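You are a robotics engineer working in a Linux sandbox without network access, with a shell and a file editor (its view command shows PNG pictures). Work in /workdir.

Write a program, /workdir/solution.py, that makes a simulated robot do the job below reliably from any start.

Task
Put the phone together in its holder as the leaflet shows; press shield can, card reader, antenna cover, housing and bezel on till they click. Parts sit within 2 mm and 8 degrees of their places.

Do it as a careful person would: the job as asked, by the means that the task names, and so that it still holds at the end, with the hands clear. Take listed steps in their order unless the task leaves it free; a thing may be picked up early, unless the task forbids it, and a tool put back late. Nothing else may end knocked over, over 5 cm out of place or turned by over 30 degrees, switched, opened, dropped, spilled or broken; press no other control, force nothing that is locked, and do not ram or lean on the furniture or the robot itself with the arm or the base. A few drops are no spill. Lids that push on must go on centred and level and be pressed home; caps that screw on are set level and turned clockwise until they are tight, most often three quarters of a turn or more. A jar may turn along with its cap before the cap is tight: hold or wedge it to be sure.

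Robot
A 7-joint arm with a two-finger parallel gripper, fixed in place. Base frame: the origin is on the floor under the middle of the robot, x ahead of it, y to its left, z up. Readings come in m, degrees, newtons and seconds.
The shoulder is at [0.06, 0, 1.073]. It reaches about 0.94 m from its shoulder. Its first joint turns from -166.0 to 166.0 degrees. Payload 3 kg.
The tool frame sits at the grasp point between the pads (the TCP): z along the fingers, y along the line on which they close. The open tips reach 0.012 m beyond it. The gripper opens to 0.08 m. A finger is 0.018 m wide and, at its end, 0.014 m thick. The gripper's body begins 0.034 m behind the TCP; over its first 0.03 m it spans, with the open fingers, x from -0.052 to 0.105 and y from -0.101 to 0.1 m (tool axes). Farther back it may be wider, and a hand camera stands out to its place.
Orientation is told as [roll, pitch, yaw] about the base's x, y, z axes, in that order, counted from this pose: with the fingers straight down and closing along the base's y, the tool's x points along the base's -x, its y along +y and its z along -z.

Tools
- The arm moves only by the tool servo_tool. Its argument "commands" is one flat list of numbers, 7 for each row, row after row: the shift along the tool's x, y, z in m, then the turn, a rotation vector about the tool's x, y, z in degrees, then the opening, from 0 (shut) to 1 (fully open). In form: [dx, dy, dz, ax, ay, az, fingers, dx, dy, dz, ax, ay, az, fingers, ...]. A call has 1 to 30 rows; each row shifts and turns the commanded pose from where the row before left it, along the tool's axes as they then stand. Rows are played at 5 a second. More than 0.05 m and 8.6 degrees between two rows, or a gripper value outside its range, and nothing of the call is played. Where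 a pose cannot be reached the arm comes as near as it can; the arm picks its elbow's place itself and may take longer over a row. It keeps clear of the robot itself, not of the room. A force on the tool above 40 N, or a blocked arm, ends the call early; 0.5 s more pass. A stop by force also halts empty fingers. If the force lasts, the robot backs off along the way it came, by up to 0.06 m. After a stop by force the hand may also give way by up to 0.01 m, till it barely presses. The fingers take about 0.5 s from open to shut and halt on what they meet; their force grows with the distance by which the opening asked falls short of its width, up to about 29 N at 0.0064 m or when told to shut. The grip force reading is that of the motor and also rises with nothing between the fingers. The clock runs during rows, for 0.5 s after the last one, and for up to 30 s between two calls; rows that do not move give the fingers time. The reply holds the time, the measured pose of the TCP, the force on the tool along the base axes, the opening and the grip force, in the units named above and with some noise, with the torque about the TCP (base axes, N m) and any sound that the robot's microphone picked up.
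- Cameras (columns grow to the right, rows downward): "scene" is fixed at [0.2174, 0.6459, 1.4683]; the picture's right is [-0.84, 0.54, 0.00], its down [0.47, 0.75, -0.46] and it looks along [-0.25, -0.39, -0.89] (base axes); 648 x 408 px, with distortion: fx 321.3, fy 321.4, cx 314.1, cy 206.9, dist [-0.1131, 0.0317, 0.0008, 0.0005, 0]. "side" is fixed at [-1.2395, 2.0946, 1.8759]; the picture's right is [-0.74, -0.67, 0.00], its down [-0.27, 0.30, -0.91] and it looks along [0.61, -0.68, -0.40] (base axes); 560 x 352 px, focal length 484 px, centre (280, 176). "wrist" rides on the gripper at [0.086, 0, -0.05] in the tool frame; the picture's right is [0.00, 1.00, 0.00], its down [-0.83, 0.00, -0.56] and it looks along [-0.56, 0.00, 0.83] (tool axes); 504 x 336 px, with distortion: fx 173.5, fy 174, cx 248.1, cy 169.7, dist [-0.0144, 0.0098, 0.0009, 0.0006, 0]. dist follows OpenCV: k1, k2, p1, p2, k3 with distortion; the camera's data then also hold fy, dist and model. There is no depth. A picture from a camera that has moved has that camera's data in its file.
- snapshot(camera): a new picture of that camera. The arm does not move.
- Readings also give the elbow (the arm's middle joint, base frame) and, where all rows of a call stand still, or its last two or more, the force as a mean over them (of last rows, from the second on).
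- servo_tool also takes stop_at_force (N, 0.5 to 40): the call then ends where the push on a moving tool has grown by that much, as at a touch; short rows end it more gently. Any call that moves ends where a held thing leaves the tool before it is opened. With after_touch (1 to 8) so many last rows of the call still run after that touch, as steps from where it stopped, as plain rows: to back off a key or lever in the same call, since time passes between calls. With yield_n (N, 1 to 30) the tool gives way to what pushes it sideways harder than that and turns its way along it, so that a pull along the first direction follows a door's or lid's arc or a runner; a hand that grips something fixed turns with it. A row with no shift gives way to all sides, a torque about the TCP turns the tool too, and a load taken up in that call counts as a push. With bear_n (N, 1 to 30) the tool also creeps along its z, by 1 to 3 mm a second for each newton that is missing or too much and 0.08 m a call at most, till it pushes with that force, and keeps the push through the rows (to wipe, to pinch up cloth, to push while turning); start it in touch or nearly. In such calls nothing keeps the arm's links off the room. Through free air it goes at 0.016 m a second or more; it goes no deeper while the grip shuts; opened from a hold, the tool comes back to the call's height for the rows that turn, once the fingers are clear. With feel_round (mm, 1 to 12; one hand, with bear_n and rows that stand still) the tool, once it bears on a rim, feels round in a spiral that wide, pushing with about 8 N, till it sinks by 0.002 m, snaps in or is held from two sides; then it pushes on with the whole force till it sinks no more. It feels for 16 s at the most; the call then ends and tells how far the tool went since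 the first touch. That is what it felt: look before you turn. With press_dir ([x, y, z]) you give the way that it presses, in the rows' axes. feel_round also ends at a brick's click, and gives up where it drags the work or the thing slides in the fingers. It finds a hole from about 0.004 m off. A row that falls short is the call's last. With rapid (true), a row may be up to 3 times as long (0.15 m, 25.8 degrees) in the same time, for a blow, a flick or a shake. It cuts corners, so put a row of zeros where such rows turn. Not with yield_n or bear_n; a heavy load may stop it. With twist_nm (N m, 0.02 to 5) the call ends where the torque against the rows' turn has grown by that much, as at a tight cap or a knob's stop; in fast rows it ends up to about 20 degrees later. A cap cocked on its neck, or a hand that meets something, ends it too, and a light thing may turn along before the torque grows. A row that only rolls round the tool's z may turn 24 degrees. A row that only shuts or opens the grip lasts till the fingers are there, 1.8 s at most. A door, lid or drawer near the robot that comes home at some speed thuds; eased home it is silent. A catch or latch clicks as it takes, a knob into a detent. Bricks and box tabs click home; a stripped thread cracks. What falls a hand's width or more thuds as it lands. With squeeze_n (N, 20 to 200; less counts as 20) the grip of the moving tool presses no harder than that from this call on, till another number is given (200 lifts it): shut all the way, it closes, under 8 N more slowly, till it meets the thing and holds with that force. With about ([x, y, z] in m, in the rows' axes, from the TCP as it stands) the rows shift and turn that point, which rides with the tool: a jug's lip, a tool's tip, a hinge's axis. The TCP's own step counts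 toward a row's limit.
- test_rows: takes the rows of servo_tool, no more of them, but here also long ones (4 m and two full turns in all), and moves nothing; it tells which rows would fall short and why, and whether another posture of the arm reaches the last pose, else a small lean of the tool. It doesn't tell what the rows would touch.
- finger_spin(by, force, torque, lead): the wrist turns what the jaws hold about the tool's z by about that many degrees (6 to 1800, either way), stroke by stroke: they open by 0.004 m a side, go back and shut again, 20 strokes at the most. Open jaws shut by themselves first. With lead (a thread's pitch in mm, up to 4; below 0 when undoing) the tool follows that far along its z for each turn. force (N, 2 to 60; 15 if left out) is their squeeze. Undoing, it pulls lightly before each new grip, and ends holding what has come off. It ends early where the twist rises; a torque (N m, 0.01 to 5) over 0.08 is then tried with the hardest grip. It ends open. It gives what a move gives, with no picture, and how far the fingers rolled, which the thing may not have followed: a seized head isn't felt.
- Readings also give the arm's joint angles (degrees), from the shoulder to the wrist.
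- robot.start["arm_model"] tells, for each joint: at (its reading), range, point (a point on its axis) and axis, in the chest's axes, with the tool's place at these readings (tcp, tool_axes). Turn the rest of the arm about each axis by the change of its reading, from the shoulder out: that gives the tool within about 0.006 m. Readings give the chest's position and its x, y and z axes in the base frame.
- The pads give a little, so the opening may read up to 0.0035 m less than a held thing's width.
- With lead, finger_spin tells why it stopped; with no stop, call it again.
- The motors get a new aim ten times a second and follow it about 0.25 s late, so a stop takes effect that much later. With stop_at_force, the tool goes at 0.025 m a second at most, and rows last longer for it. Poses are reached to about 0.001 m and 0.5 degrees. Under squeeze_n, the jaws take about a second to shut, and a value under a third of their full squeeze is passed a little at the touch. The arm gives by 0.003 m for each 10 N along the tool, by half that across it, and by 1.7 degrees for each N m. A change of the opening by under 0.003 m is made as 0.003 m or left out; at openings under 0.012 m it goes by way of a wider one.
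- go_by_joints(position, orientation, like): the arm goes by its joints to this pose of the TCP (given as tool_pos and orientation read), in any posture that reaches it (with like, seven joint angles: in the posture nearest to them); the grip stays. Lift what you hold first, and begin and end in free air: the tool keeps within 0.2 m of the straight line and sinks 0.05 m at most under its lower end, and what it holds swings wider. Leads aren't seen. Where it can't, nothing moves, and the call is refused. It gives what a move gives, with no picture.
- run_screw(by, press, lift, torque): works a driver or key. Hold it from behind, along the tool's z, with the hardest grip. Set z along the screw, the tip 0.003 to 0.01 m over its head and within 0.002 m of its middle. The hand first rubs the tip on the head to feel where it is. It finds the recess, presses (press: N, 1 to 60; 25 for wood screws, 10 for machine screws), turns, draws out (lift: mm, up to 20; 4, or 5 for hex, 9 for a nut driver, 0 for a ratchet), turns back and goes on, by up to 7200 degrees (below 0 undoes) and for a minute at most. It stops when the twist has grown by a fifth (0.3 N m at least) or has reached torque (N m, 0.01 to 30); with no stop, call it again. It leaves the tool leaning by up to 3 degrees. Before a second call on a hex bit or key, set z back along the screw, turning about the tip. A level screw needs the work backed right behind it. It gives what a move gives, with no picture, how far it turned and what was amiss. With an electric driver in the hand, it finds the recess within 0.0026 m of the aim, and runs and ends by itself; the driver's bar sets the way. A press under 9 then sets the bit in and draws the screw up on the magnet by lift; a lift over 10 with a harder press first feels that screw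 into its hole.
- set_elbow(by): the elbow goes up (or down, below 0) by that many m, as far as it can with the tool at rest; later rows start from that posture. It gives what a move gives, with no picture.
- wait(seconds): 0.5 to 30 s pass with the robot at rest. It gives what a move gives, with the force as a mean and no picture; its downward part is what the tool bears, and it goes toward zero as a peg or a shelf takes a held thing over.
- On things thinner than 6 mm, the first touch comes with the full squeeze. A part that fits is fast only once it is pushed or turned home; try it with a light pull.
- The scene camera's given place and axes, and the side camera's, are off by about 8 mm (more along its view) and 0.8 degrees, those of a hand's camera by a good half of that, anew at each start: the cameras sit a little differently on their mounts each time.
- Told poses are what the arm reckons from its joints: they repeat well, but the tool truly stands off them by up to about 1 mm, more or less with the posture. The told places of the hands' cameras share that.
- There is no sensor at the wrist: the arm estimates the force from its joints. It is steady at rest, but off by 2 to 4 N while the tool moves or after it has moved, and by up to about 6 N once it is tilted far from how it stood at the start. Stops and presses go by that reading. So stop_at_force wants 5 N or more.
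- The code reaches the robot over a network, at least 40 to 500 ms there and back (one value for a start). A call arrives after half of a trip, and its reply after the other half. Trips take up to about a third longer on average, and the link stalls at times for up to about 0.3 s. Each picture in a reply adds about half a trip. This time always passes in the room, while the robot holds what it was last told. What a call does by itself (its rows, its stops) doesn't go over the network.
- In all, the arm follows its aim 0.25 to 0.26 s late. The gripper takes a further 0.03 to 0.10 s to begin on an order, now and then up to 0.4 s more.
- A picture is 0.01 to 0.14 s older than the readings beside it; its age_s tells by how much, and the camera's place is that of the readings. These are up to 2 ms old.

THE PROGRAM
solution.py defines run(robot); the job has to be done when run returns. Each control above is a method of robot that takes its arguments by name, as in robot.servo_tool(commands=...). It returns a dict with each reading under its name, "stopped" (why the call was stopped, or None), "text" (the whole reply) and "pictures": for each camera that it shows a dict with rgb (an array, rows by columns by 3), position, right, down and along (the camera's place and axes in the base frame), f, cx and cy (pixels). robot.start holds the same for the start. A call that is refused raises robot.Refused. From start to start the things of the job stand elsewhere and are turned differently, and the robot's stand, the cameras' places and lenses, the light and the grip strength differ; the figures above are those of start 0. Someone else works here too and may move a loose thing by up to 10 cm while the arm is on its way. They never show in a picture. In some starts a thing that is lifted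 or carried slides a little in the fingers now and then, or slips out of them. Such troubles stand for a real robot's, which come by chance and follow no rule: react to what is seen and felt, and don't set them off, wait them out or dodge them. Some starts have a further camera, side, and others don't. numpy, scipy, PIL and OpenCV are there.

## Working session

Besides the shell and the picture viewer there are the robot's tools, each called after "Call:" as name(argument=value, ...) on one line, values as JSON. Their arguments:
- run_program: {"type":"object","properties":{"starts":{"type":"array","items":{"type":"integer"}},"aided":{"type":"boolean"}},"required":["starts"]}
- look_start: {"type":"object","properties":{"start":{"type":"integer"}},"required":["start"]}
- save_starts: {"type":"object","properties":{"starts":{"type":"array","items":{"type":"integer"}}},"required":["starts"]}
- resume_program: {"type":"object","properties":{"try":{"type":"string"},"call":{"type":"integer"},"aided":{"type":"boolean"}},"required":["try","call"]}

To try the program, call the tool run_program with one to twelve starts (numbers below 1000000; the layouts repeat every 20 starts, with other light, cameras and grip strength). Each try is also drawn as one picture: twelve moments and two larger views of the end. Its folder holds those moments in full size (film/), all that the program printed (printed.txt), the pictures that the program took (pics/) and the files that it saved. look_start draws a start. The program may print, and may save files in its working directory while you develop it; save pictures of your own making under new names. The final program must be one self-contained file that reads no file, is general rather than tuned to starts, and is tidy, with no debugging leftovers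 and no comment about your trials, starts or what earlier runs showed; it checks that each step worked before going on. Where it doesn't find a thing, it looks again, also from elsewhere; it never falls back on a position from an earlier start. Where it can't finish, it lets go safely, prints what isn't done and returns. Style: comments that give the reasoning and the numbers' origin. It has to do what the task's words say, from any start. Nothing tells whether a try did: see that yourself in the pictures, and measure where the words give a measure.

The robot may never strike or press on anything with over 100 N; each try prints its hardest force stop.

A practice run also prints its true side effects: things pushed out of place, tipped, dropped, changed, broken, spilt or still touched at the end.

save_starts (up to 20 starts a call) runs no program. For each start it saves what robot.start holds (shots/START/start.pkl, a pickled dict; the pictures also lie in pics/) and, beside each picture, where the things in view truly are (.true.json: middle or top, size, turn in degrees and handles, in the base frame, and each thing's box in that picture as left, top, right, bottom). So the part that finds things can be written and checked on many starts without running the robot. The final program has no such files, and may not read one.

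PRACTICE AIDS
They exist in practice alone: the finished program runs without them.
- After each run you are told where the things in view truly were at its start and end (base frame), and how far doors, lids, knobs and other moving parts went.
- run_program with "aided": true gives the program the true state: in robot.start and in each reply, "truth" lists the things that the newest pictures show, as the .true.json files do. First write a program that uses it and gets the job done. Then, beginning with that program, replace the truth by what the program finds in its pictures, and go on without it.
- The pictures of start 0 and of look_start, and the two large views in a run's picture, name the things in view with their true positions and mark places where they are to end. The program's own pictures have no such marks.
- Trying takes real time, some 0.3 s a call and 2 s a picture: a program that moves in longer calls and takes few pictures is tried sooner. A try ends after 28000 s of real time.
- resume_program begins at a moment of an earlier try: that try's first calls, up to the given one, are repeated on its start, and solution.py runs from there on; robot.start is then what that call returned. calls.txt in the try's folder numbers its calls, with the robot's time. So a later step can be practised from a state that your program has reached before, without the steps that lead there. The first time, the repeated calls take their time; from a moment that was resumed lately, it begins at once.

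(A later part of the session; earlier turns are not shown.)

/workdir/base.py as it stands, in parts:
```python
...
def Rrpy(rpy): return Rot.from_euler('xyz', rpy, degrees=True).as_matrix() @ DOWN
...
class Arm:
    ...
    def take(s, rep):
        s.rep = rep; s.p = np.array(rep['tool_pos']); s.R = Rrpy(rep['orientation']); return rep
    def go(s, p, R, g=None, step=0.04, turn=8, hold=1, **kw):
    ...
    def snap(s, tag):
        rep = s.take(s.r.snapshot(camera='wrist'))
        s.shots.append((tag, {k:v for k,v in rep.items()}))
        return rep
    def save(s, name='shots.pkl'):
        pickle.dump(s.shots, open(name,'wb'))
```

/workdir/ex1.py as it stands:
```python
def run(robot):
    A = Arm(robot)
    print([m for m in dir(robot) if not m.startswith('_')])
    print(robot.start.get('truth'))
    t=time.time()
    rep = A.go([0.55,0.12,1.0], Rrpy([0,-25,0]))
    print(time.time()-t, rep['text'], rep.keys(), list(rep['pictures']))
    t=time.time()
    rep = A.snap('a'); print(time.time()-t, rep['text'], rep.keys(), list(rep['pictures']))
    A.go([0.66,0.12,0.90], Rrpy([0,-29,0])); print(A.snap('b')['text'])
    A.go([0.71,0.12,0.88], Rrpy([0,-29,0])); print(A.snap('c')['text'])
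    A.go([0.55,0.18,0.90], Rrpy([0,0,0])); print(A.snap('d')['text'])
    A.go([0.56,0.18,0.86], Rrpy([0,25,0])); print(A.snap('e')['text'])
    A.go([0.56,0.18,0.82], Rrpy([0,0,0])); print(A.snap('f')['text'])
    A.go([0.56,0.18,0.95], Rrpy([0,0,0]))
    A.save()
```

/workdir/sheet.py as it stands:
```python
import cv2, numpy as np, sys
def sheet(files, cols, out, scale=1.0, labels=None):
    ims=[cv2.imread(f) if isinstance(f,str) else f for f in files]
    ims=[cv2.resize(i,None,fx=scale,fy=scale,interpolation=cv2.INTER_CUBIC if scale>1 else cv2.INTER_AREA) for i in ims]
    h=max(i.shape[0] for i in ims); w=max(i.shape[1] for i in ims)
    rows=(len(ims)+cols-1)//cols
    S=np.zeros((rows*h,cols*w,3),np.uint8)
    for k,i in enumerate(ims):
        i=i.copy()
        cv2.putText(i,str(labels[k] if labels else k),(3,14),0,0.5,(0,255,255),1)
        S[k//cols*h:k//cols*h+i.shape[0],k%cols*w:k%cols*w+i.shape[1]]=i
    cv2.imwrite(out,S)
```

Call:
run_program(starts=[2], aided=true)

```text
start 2: the program crashed; ended at 2 s after 2 calls; force stops 0; side effects: none; picture: runs/003_start2/film.png
truly, at the start (base frame, m): main camera middle [0.64, 0.084, 0.751], turned 59.0 degrees; small camera middle [0.646, 0.223, 0.751], turned 108.0 degrees; earpiece middle [0.427, 0.033, 0.75], turned -98.0 degrees; loudspeaker middle [0.435, 0.075, 0.75], turned -139.0 degrees; charging port middle [0.596, 0.113, 0.749], turned 25.0 degrees; haptic motor middle [0.418, 0.122, 0.75], turned -177.0 degrees; main board middle [0.61, 0.357, 0.75], turned -20.0 degrees; pouch battery middle [0.592, 0.263, 0.751], turned 8.0 degrees; shield can middle [0.638, 0.18, 0.749], turned -179.0 degrees; card reader middle [0.553, 0.091, 0.749], turned -172.0 degrees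; antenna cover middle [0.519, 0.292, 0.749], turned -153.0 degrees; back housing middle [0.501, 0.363, 0.754], turned 94.0 degrees; camera bezel middle [0.653, 0.036, 0.75], turned -169.0 degrees; phone frame middle [0.535, 0.18, 0.774], turned -90.0 degrees; work tray middle [0.535, 0.18, 0.756], turned -90.0 degrees; phone leaflet middle [0.811, 0.12, 0.873], turned -91.0 degrees
truly, at the end (base frame, m): main camera middle [0.64, 0.084, 0.751], turned 59.0 degrees; small camera middle [0.646, 0.223, 0.751], turned 108.0 degrees; loudspeaker middle [0.435, 0.075, 0.75], turned -139.0 degrees; charging port middle [0.596, 0.113, 0.749], turned 25.0 degrees; main board middle [0.61, 0.357, 0.75], turned -20.0 degrees; pouch battery middle [0.592, 0.263, 0.751], turned 8.0 degrees; shield can middle [0.638, 0.18, 0.749], turned -179.0 degrees; card reader middle [0.553, 0.091, 0.749], turned -172.0 degrees; antenna cover middle [0.519, 0.292, 0.749], turned -153.0 degrees; back housing middle [0.501, 0.363, 0.754], turned 94.0 degrees; camera bezel middle [0.653, 0.036, 0.75], turned -169.0 degrees; phone frame middle [0.535, 0.18, 0.774], turned -90.0 degrees; work tray middle [0.535, 0.18, 0.756], turned -90.0 degrees; phone leaflet middle [0.811, 0.12, 0.873], turned -91.0 degrees
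': 'shield can', 'centre': [0.638, 0.18, 0.749], 'size': [0.027, 0.019, 0.004], 'yaw': -179.0, 'tilt': 0, 'foot_top_z': [0.747, 0.751]}, {'name': 'card reader', 'centre': [0.553, 0.091, 0.749], 'size': [0.016, 0.017, 0.004], 'yaw': -172.0, 'tilt': 0, 'foot_top_z': [0.747, 0.751]}, {'name': 'antenna cover', 'centre': [0.519, 0.292, 0.749], 'size': [0.048, 0.018, 0.004], 'yaw': -153.0, 'tilt': 0, 'foot_top_z': [0.747, 0.751]}, {'name': 'back housing', 'centre': [0.501, 0.363, 0.754], 'size': [0.06, 0.13, 0.014], 'yaw': 94.0, 'tilt': 0, 'foot_top_z': [0.747, 0.761]}, {'name': 'camera bezel', 'centre': [0.653, 0.036, 0.75], 'size': [0.035, 0.02, 0.006], 'yaw': -169.0, 'tilt': 0, 'foot_top_z': [0.747, 0.753]}, {'name': 'phone frame', 'centre': [0.535, 0.18, 0.774], 'size': [0.06, 0.13, 0.018], 'yaw': -90.0, 'tilt': 0, 'foot_top_z': [0.765, 0.782]}, {'name': 'work tray', 'centre': [0.535, 0.18, 0.756], 'size': [0.46, 0.24, 0.032], 'yaw': -90.0, 'tilt': 0, 'foot_top_z': [0.74, 0.772]}, {'name': 'phone leaflet', 'centre': [0.811, 0.12, 0.873], 'size': [0.42, 0.193, 0.265], 'yaw': -91.0, 'tilt': 0, 'foot_top_z': [0.74, 1.005]}]
0.36553287506103516 clock: 1.6
tool_pos: [0.5496, 0.1195, 0.9998]
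orientation: [0.1, -24.8, -0.2]
wrist_force: [-0.2, 0.6, -0.3]
moment: [-0.25, -0.19, -0.16]
grip_width: 0.08
finger_force: 0.1
joint angles: [2.2, -9.1, 11.1, 149.3, -14.4, 15.9, 26.8]
elbow: [0.089, 0.0169, 1.398]
joints allow a turn about the tool's z of: [150.0, -250.0]
chest position: [-0.0001, 0.0001, 1.073]
chest axes: [[1.0, 0.0, 0.0], [0.0, 1.0, 0.0], [0.0, 0.0, 1.0]] dict_keys(['stopped', 'text', 'clock', 'tool_pos', 'orientation', 'wrist_force', 'moment', 'grip_width', 'finger_force', 'joint angles', 'elbow', "joints allow a turn about the tool's z of", 'chest position', 'chest axes', 'truth', 'pictures']) []
Traceback (most recent call last):
  File "solution.py", line 38, in run
    rep = A.snap('a'); print(time.time()-t, rep['text'], rep.keys(), list(rep['pictures']))
  File "solution.py", line 25, in snap
    rep = s.take(s.r.snapshot(camera='wrist'))
  File "solution.py", line 10, in take
    s.rep = rep; s.p = np.array(rep['tool_pos']); s.R = Rrpy(rep['orientation']); return rep
                                ~~~^^^^^^^^^^^^
KeyError: 'tool_pos'
```

```bash
cd /workdir; python3 - <<'E'
s=open('base.py').read()
s=s.replace("""        rep = s.take(s.r.snapshot(camera='wrist'))
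        s.shots.append((tag, {k:v for k,v in rep.items()}))""","""        rep = s.r.snapshot(camera='wrist')
        s.shots.append(dict(tag=tag, pic=rep['pictures']['wrist'], p=s.p.copy(), R=s.R.copy(), truth=rep.get('truth'), rep={k:v for k,v in s.rep.items() if k not in('pictures','truth')}))""")
open('base.py','w').write(s)
s=open('ex1.py').read()
s=s.replace("    print(robot.start.get('truth'))\n","")
open('ex1.py','w').write(s)
E
cat base.py ex1.py > solution.py
```

```text
(no output)
```

Call:
run_program(starts=[2], aided=true)

```text
start 2: the program ran to its end; ended at 12 s after 13 calls; force stops 0; side effects: none; picture: runs/004_start2/film.png
truly, at the start (base frame, m): main camera middle [0.64, 0.084, 0.751], turned 59.0 degrees; small camera middle [0.646, 0.223, 0.751], turned 108.0 degrees; earpiece middle [0.427, 0.033, 0.75], turned -98.0 degrees; loudspeaker middle [0.435, 0.075, 0.75], turned -139.0 degrees; charging port middle [0.596, 0.113, 0.749], turned 25.0 degrees; haptic motor middle [0.418, 0.122, 0.75], turned -177.0 degrees; main board middle [0.61, 0.357, 0.75], turned -20.0 degrees; pouch battery middle [0.592, 0.263, 0.751], turned 8.0 degrees; shield can middle [0.638, 0.18, 0.749], turned -179.0 degrees; card reader middle [0.553, 0.091, 0.749], turned -172.0 degrees; antenna cover middle [0.519, 0.292, 0.749], turned -153.0 degrees; back housing middle [0.501, 0.363, 0.754], turned 94.0 degrees; camera bezel middle [0.653, 0.036, 0.75], turned -169.0 degrees; phone frame middle [0.535, 0.18, 0.774], turned -90.0 degrees; work tray middle [0.535, 0.18, 0.756], turned -90.0 degrees; phone leaflet middle [0.811, 0.12, 0.873], turned -91.0 degrees
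truly, at the end (base frame, m): main camera middle [0.64, 0.084, 0.751], turned 59.0 degrees; small camera middle [0.646, 0.223, 0.751], turned 108.0 degrees; earpiece middle [0.427, 0.033, 0.75], turned -98.0 degrees; loudspeaker middle [0.435, 0.075, 0.75], turned -139.0 degrees; charging port middle [0.596, 0.113, 0.749], turned 25.0 degrees; main board middle [0.61, 0.357, 0.75], turned -20.0 degrees; pouch battery middle [0.592, 0.263, 0.751], turned 8.0 degrees; shield can middle [0.638, 0.18, 0.749], turned -179.0 degrees; card reader middle [0.553, 0.091, 0.749], turned -172.0 degrees; antenna cover middle [0.519, 0.292, 0.749], turned -153.0 degrees; back housing middle [0.501, 0.363, 0.754], turned 94.0 degrees; camera bezel middle [0.653, 0.036, 0.75], turned -169.0 degrees; phone frame middle [0.535, 0.18, 0.774], turned -90.0 degrees; work tray middle [0.535, 0.18, 0.756], turned -90.0 degrees; phone leaflet middle [0.811, 0.12, 0.873], turned -91.0 degrees
['Refused', 'start']
0.376903772354126 clock: 1.6
tool_pos: [0.5493, 0.1198, 0.9998]
orientation: [0.1, -25.1, 0.1]
wrist_force: [-0.4, 0.4, 0.2]
moment: [-0.11, -0.1, -0.11]
grip_width: 0.08
finger_force: 0.1
joint angles: [2.2, -9.1, 11.1, 149.5, -14.5, 15.5, 26.6]
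elbow: [0.089, 0.0169, 1.398]
joints allow a turn about the tool's z of: [150.0, -250.0]
chest position: [-0.0001, 0.0001, 1.073]
chest axes: [[1.0, 0.0, 0.0], [0.0, 1.0, 0.0], [0.0, 0.0, 1.0]] dict_keys(['stopped', 'text', 'clock', 'tool_pos', 'orientation', 'wrist_force', 'moment', 'grip_width', 'finger_force', 'joint angles', 'elbow', "joints allow a turn about the tool's z of", 'chest position', 'chest axes', 'truth', 'pictures']) []
0.724858283996582 taken dict_keys(['stopped', 'text', 'taken', 'truth', 'pictures']) ['wrist']
taken
taken
taken
taken
taken
```

```bash
cd /workdir; ls -R runs/004_start2; cat runs/004_start2/calls.txt | cut -c1-200; python3 -c "
from sheet import *
import glob
f=sorted(glob.glob('runs/004_start2/pics/*wrist.png'))
print(f)
sheet(f[-6:],2,'v/a.png',2)
"
```

```text
runs/004_start2:
calls.txt
film
film.png
pics
printed.txt
shots.pkl
solution.py

runs/004_start2/film:
00_0s.png
01_0s.png
02_7s.png
03_7s.png
04_7s.png
05_7s.png
06_12s.png
07_12s.png
08_12s.png
09_12s.png
10_12s.png
11_12s.png

runs/004_start2/pics:
000_scene.json
000_scene.png
000_side.json
000_side.png
000_wrist.json
000_wrist.png
002_wrist.json
002_wrist.png
004_wrist.json
004_wrist.png
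006_wrist.json
006_wrist.png
009_wrist.json
009_wrist.png
011_wrist.json
011_wrist.png
013_wrist.json
013_wrist.png
1 1.6 s servo_tool
2 1.7 s snapshot
3 3.4 s servo_tool
4 3.5 s snapshot
5 4.8 s servo_tool
6 4.9 s snapshot
7 6.8 s servo_tool
8 7.0 s snapshot
9 8.6 s servo_tool
10 8.8 s snapshot
11 10.4 s servo_tool
12 10.6 s snapshot
13 12.3 s servo_tool
['runs/004_start2/pics/000_wrist.png', 'runs/004_start2/pics/002_wrist.png', 'runs/004_start2/pics/004_wrist.png', 'runs/004_start2/pics/006_wrist.png', 'runs/004_start2/pics/009_wrist.png', 'runs/004_start2/pics/011_wrist.png', 'runs/004_start2/pics/013_wrist.png']
```

View /workdir/v/a.png

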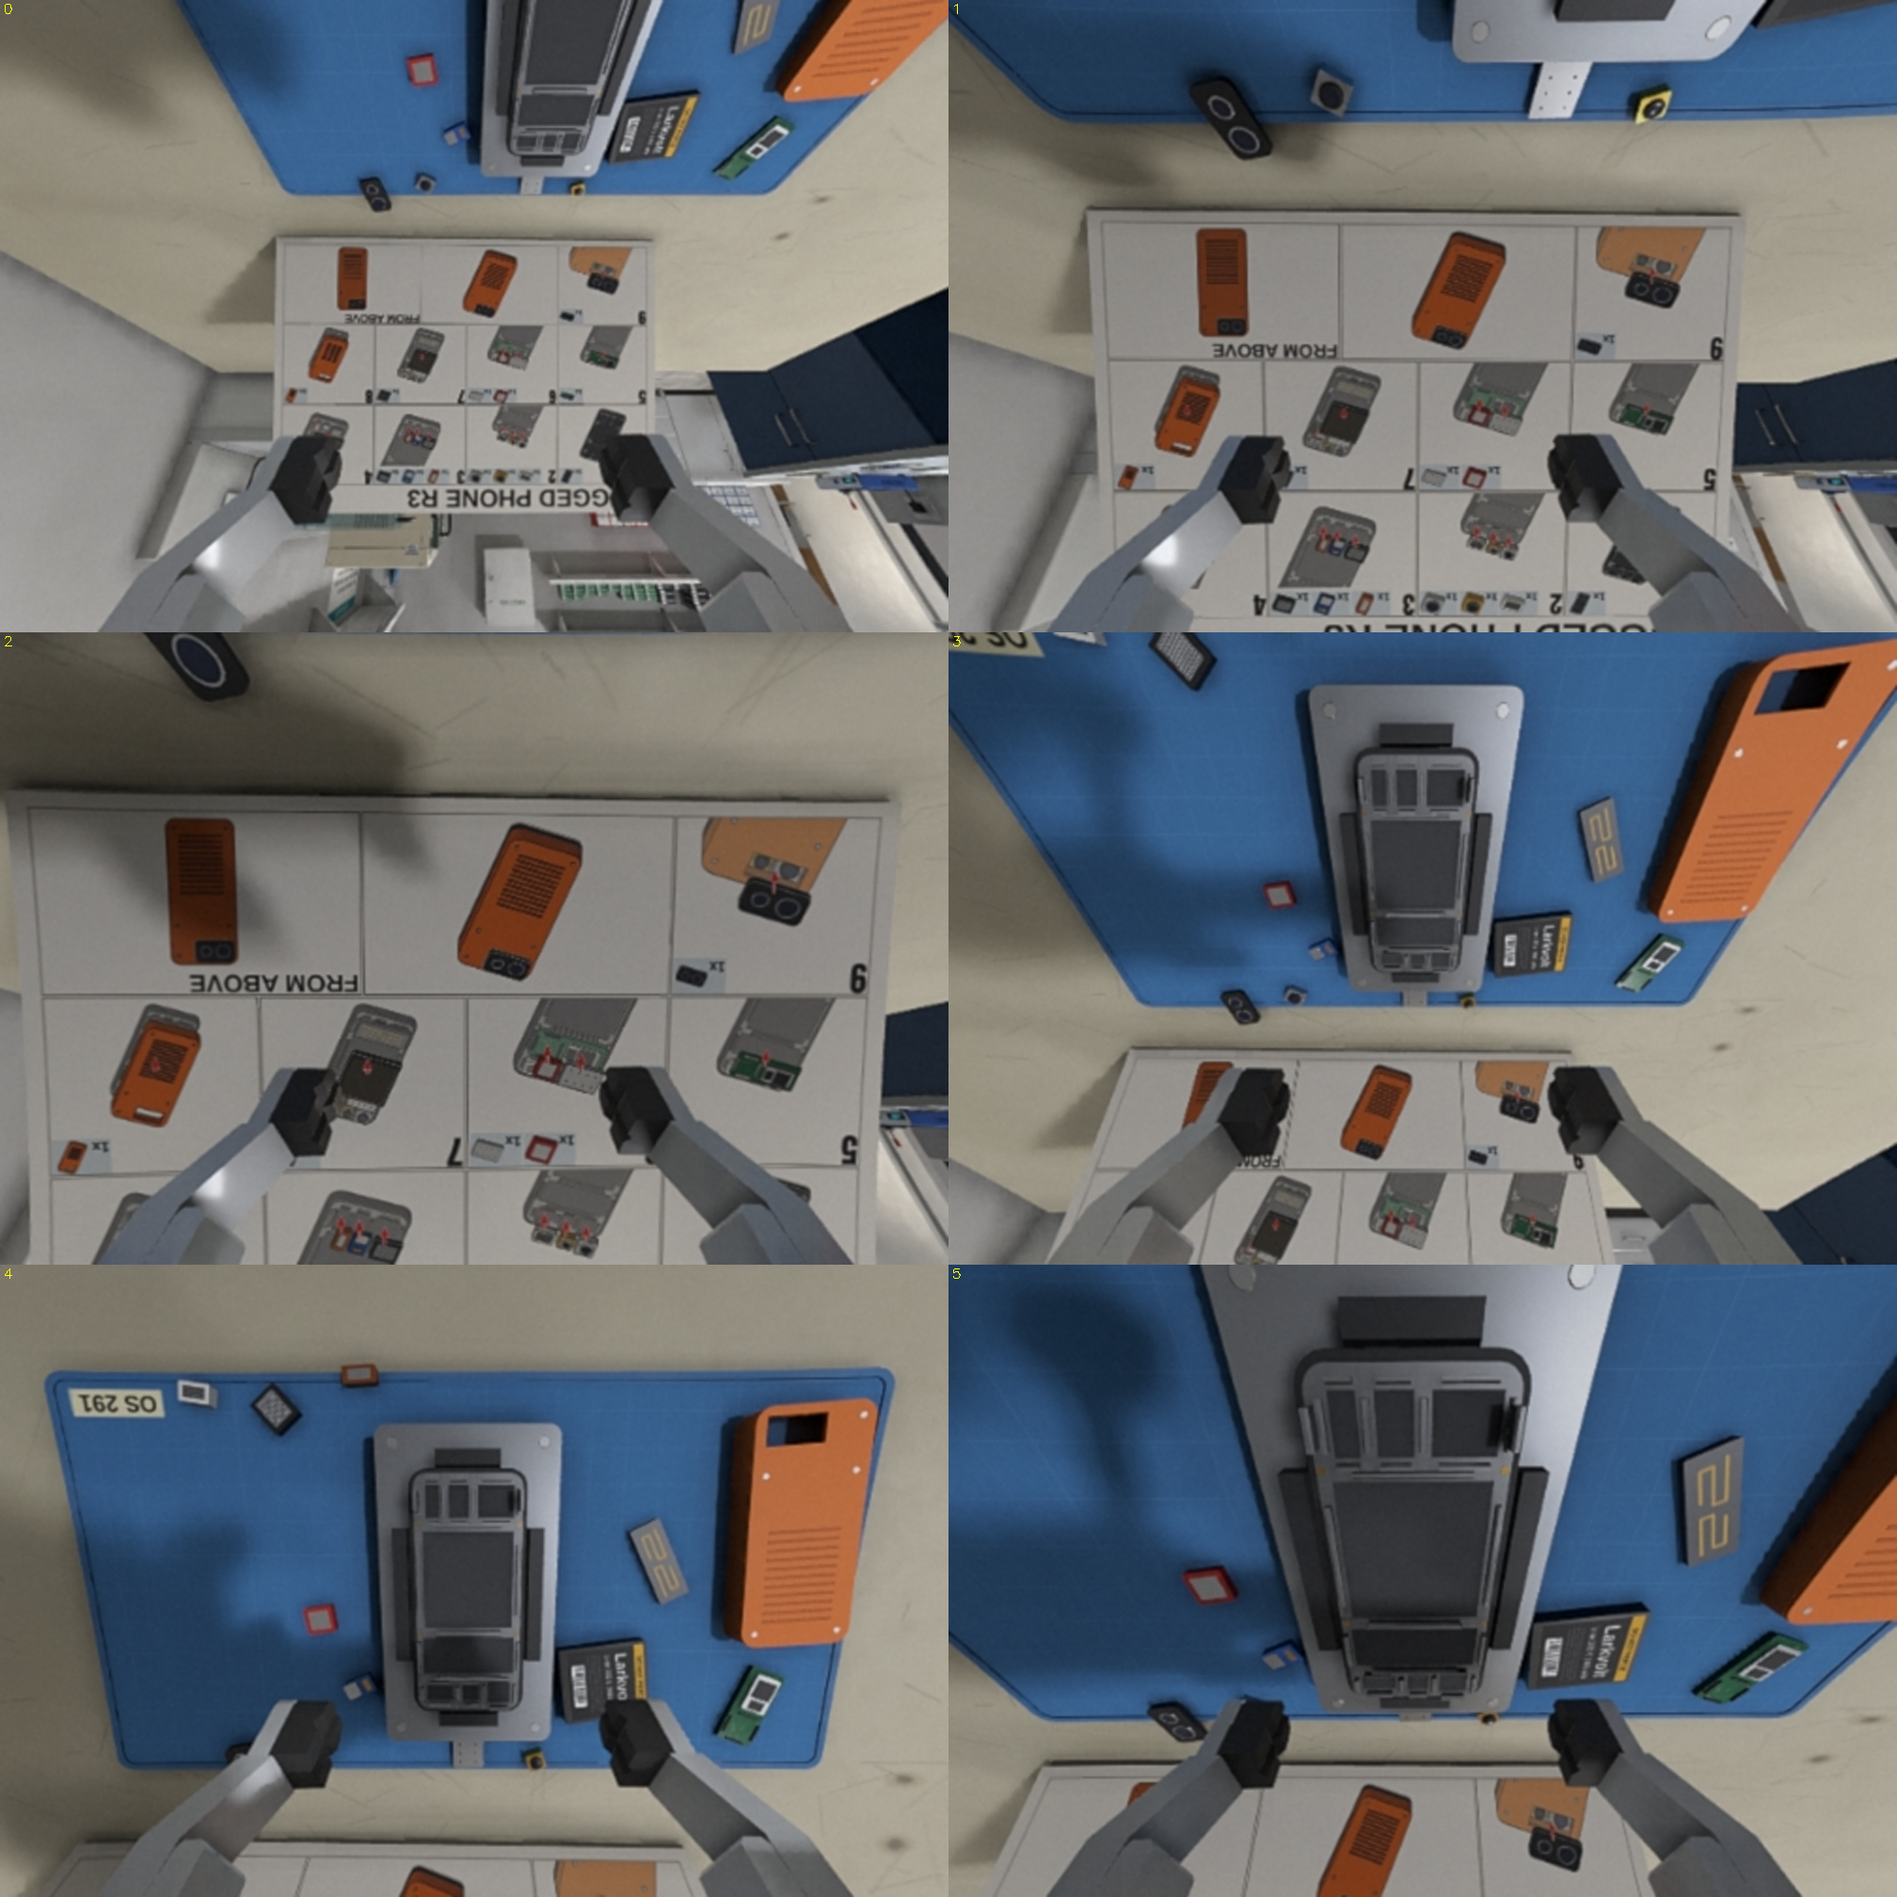

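View /workdir/runs/004_start2/film.png

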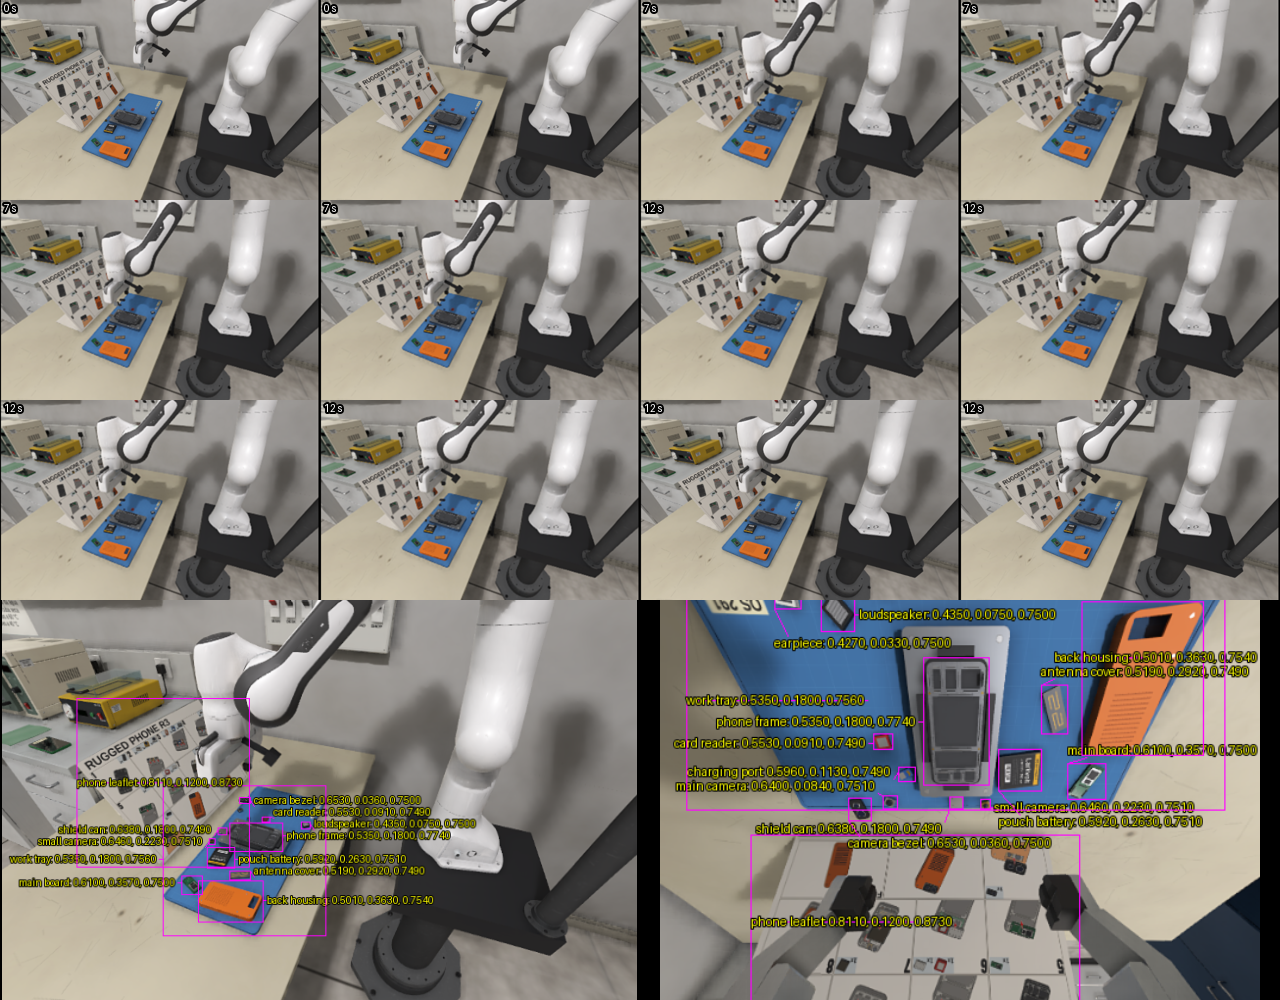

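```bash
cd /workdir; cat > geo.py <<'E'
import numpy as np, cv2, pickle
def K(p): return np.array([[p['f'],0,p['cx']],[0,p.get('fy',p['f']),p['cy']],[0,0,1.]])
def Rc(p): return np.array([p['right'],p['down'],p['along']],float)
def ray(p,uv):
    n=cv2.undistortPoints(np.array(uv,float).reshape(-1,1,2),K(p),np.array(p.get('dist',np.zeros(5)),float)).reshape(-1,2)
    return np.c_[n,np.ones(len(n))]@Rc(p)
def proj(p,X):
    X=np.asarray(X,float); c=(X-p['position'])@Rc(p).T
    z=np.maximum(c[...,2],1e-6); x=c[...,0]/z; y=c[...,1]/z
    k1,k2,p1,p2,k3=p.get('dist',np.zeros(5)); r=x*x+y*y; g=1+k1*r+k2*r*r
    u=x*g+2*p1*x*y+p2*(r+2*x*x); v=y*g+p1*(r+2*y*y)+2*p2*x*y
    return np.stack([u*p['f']+p['cx'],v*p.get('fy',p['f'])+p['cy']],-1)
def tri(ps,uvs):
    A=np.zeros((3,3));b=np.zeros(3)
    for p,uv in zip(ps,uvs):
        d=ray(p,[uv])[0]; d/=np.linalg.norm(d); M=np.eye(3)-np.outer(d,d); A+=M; b+=M@p['position']
    return np.linalg.solve(A,b)
def ortho(p,o,ex,ey,w,h,res,interp=cv2.INTER_CUBIC):
    xs=np.arange(-w/2,w/2,res)+res/2; ys=-(np.arange(-h/2,h/2,res)+res/2)
    X=np.asarray(o)+xs[None,:,None]*np.asarray(ex)+ys[:,None,None]*np.asarray(ey)
    uv=proj(p,X).astype(np.float32)
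    return cv2.remap(np.ascontiguousarray(p['rgb'][...,::-1]),uv[...,0],uv[...,1],interp)
E
python3 -c "
from geo import *
S=pickle.load(open('runs/004_start2/shots.pkl','rb'))
k=2016/1932/2
a=lambda x,y:(x*k,y*k); b=lambda x,y:((x-966)*k,y*k)
print(tri([S[0]['pic'],S[1]['pic']],[a(281,242),b(1107,212)]))
print(tri([S[0]['pic'],S[1]['pic']],[a(664,246),b(1774,220)]))
print(tri([S[0]['pic'],S[1]['pic']],[a(475,411),b(1443,499)]))
print(tri([S[0]['pic'],S[1]['pic']],[a(474,492),b(1444,628)]))
print(S[0]['pic']['position'],S[0]['p'],S[0]['R'].T@(S[0]['pic']['position']-S[0]['p']))
for s in S: print(s['R'].T@(s['pic']['position']-s['p']), (Rc(s['pic'])@s['R']).round(4).tolist(), s['pic']['age_s'])
"
```

```text
[ 0.71270999 -0.09090321  0.74678198]
[0.71896957 0.32764916 0.7469537 ]
[0.80571658 0.11918767 0.90447623]
[0.84472234 0.11899385 0.97992654]
[0.4506 0.1186 1.0084] [0.5493 0.1198 0.9998] [ 0.08573329 -0.00094106 -0.04965892]
[ 0.08573329 -0.00094106 -0.04965892] [[0.0007, 1.0, -0.0006], [-0.8273, 0.0003, -0.5616], [-0.5616, 0.0009, 0.8274]] 0.038
[ 0.08579091 -0.00100723 -0.04983679] [[0.0008, 1.0, -0.0011], [-0.8275, 0.0001, -0.5615], [-0.5615, 0.0013, 0.8275]] 0.04
[ 0.08534614 -0.00106908 -0.04943625] [[0.0001, 1.0, -0.0003], [-0.8265, -0.0001, -0.563], [-0.5629, 0.0003, 0.8265]] 0.02
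[ 0.08563071 -0.00091358 -0.04980088] [[0.0005, 1.0, 0.0002], [-0.8277, 0.0005, -0.5612], [-0.5612, 0.0001, 0.8277]] 0.02
[ 0.08550026 -0.00127341 -0.05027458] [[0.0009, 1.0, -0.0002], [-0.8275, 0.0007, -0.5613], [-0.5613, 0.0007, 0.8275]] 0.022
[ 0.08561051 -0.00109914 -0.04944949] [[0.0002, 1.0, -0.0001], [-0.8269, 0.0002, -0.5623], [-0.5623, 0.0002, 0.8269]] 0.047
```

```bash
cd /workdir; cat > ex2.py <<'E'
def run(robot):
    A = Arm(robot)
    o=np.array([0.716,0.119,0.747]); up=np.array([0.484,0,0.875]); n=np.array([-0.875,0,0.484]); ey=np.array([-0.016,-1,0])*-1
    A.go([0.62,0.12,1.03], Rrpy([0,-55,0]))
    for s,ys in [(0.223,[0.15,0.05,-0.05,-0.15]),(0.138,[-0.15,-0.05,0.05,0.15]),(0.06,[0.15,0.03,-0.12])]:
        for y in ys:
            p=o+up*(s+0.055)+ey*y+n*0.028
            A.go(p,Rrpy([0,-55,0]),hold=2); A.snap(f'leaf {s} {y}')
            print(np.round(A.p-p,4), A.rep['joint angles'], A.rep['stopped'])
    A.go([0.62,0.12,0.95], Rrpy([0,-30,0]))
    # frame close-ups, camera straight down and tool straight down
    A.go([0.55,0.18,0.9], Rrpy([0,0,0]))
    for x in [0.49,0.535,0.58]:
        A.go([x+0.07,0.18,0.805], Rrpy([0,0,0]),hold=2); A.snap(f'frame {x}')
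    A.go([0.55,0.18,0.84], Rrpy([0,0,0]))
    for yaw in [90,-90]:
        A.go([0.535,0.18,0.86], Rrpy([0,0,0]))
        A.go([0.535,0.18,0.86], Rrpy([0,0,yaw]))
        for x in [0.49,0.535,0.58]:
            A.go([x,0.18+0.06*np.sign(yaw),0.805], Rrpy([0,0,yaw]),hold=2); A.snap(f'frame {x} {yaw}')
            print(A.rep['joint angles'], A.rep['stopped'])
    A.go([0.535,0.18,0.9], Rrpy([0,0,-90]))
    A.go([0.535,0.18,0.9], Rrpy([0,0,0]))
    A.save()
E
cat base.py ex2.py > solution.py
```

```text
(no output)
```

Call:
run_program(starts=[2], aided=true)

```text
start 2: the program ran to its end; ended at 60 s after 50 calls; force stops 0; side effects: none; picture: runs/005_start2/film.png
truly, at the start (base frame, m): main camera middle [0.64, 0.084, 0.751], turned 59.0 degrees; small camera middle [0.646, 0.223, 0.751], turned 108.0 degrees; earpiece middle [0.427, 0.033, 0.75], turned -98.0 degrees; loudspeaker middle [0.435, 0.075, 0.75], turned -139.0 degrees; charging port middle [0.596, 0.113, 0.749], turned 25.0 degrees; haptic motor middle [0.418, 0.122, 0.75], turned -177.0 degrees; main board middle [0.61, 0.357, 0.75], turned -20.0 degrees; pouch battery middle [0.592, 0.263, 0.751], turned 8.0 degrees; shield can middle [0.638, 0.18, 0.749], turned -179.0 degrees; card reader middle [0.553, 0.091, 0.749], turned -172.0 degrees; antenna cover middle [0.519, 0.292, 0.749], turned -153.0 degrees; back housing middle [0.501, 0.363, 0.754], turned 94.0 degrees; camera bezel middle [0.653, 0.036, 0.75], turned -169.0 degrees; phone frame middle [0.535, 0.18, 0.774], turned -90.0 degrees; work tray middle [0.535, 0.18, 0.756], turned -90.0 degrees; phone leaflet middle [0.811, 0.12, 0.873], turned -91.0 degrees
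truly, at the end (base frame, m): main camera middle [0.64, 0.084, 0.751], turned 59.0 degrees; small camera middle [0.646, 0.223, 0.751], turned 108.0 degrees; earpiece middle [0.427, 0.033, 0.75], turned -98.0 degrees; loudspeaker middle [0.435, 0.075, 0.75], turned -139.0 degrees; charging port middle [0.596, 0.113, 0.749], turned 25.0 degrees; haptic motor middle [0.418, 0.122, 0.75], turned -177.0 degrees; main board middle [0.61, 0.357, 0.75], turned -20.0 degrees; pouch battery middle [0.592, 0.263, 0.751], turned 8.0 degrees; shield can middle [0.638, 0.18, 0.749], turned -179.0 degrees; card reader middle [0.553, 0.091, 0.749], turned -172.0 degrees; antenna cover middle [0.519, 0.292, 0.749], turned -153.0 degrees; back housing middle [0.501, 0.363, 0.754], turned 94.0 degrees; camera bezel middle [0.653, 0.036, 0.75], turned -169.0 degrees; phone frame middle [0.535, 0.18, 0.774], turned -90.0 degrees; work tray middle [0.535, 0.18, 0.756], turned -90.0 degrees; phone leaflet middle [0.811, 0.12, 0.873], turned -91.0 degrees
truly, parts that move: seal tester power switch turns from -12 (shut) to 12 (open) degrees: -12 at the start, -12 to -12 on the way, -12 at the end
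[-0.0013  0.0015  0.0005] [-108.5, -70.7, 111.5, 85.3, 86.5, 17.5, -21.7] None
[ 0.     -0.0001  0.0002] [-113.0, -63.5, 114.3, 91.6, 101.9, 17.3, -46.3] None
[ 0.0002 -0.0002  0.0006] [-118.2, -60.0, 113.1, 96.2, 112.6, 22.4, -63.3] None
[-0.0005  0.      0.0002] [-125.2, -58.8, 111.1, 98.7, 118.2, 30.3, -74.3] None
[-0.0003 -0.0004  0.0001] [-122.2, -61.6, 113.2, 106.4, 133.8, 31.7, -87.4] None
[ 0.0001  0.0004 -0.0001] [-115.4, -61.9, 116.2, 102.4, 131.5, 21.5, -80.2] None
[-0.0006  0.0004  0.0006] [-112.7, -61.5, 122.4, 95.3, 122.7, 10.2, -69.0] None
[-0.0003  0.0002 -0.0001] [-114.7, -60.6, 133.7, 88.6, 93.7, -1.7, -41.3] None
[-0.0003 -0.0004  0.0011] [-107.3, -70.1, 127.3, 89.1, 124.2, 1.8, -60.1] None
[-0.0002  0.0003 -0.0001] [-104.4, -74.6, 115.3, 103.1, 141.9, 19.7, -74.0] None
[-0.0003 -0.0006  0.0002] [-112.3, -76.3, 110.3, 112.9, 147.4, 37.6, -83.7] None
[-86.2, -42.6, 120.9, 133.1, 62.7, 40.7, -102.7] None
[-93.0, -46.5, 122.2, 125.4, 61.3, 44.4, -102.9] None
[-99.5, -50.6, 123.6, 117.2, 60.2, 47.8, -102.7] None
[-82.1, -62.3, 106.2, 139.5, 82.2, 59.3, 54.9] None
[-89.3, -64.0, 107.4, 131.9, 80.4, 60.5, 55.1] None
[-96.4, -66.2, 108.6, 123.4, 78.4, 62.2, 57.3] None
```

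```bash
cd /workdir; python3 -c "
from geo import *
from sheet import *
S=pickle.load(open('runs/005_start2/shots.pkl','rb'))
o=np.array([0.716,0.119,0.747]); up=np.array([0.484,0,0.875]); ey=np.array([0.016,1,0])
ims=[]
for s in S[:11]:
    _,a,y=s['tag'].split(); a=float(a); y=float(y)
    ims.append(ortho(s['pic'],o+up*(a+0.002)+ey*y,-ey,up,0.11,0.1,0.00016))
sheet(ims[:4],2,'v/a.png'); sheet(ims[7:3:-1],2,'v/b.png'); sheet(ims[8:],2,'v/c.png')
"
```

```text
(no output)
```

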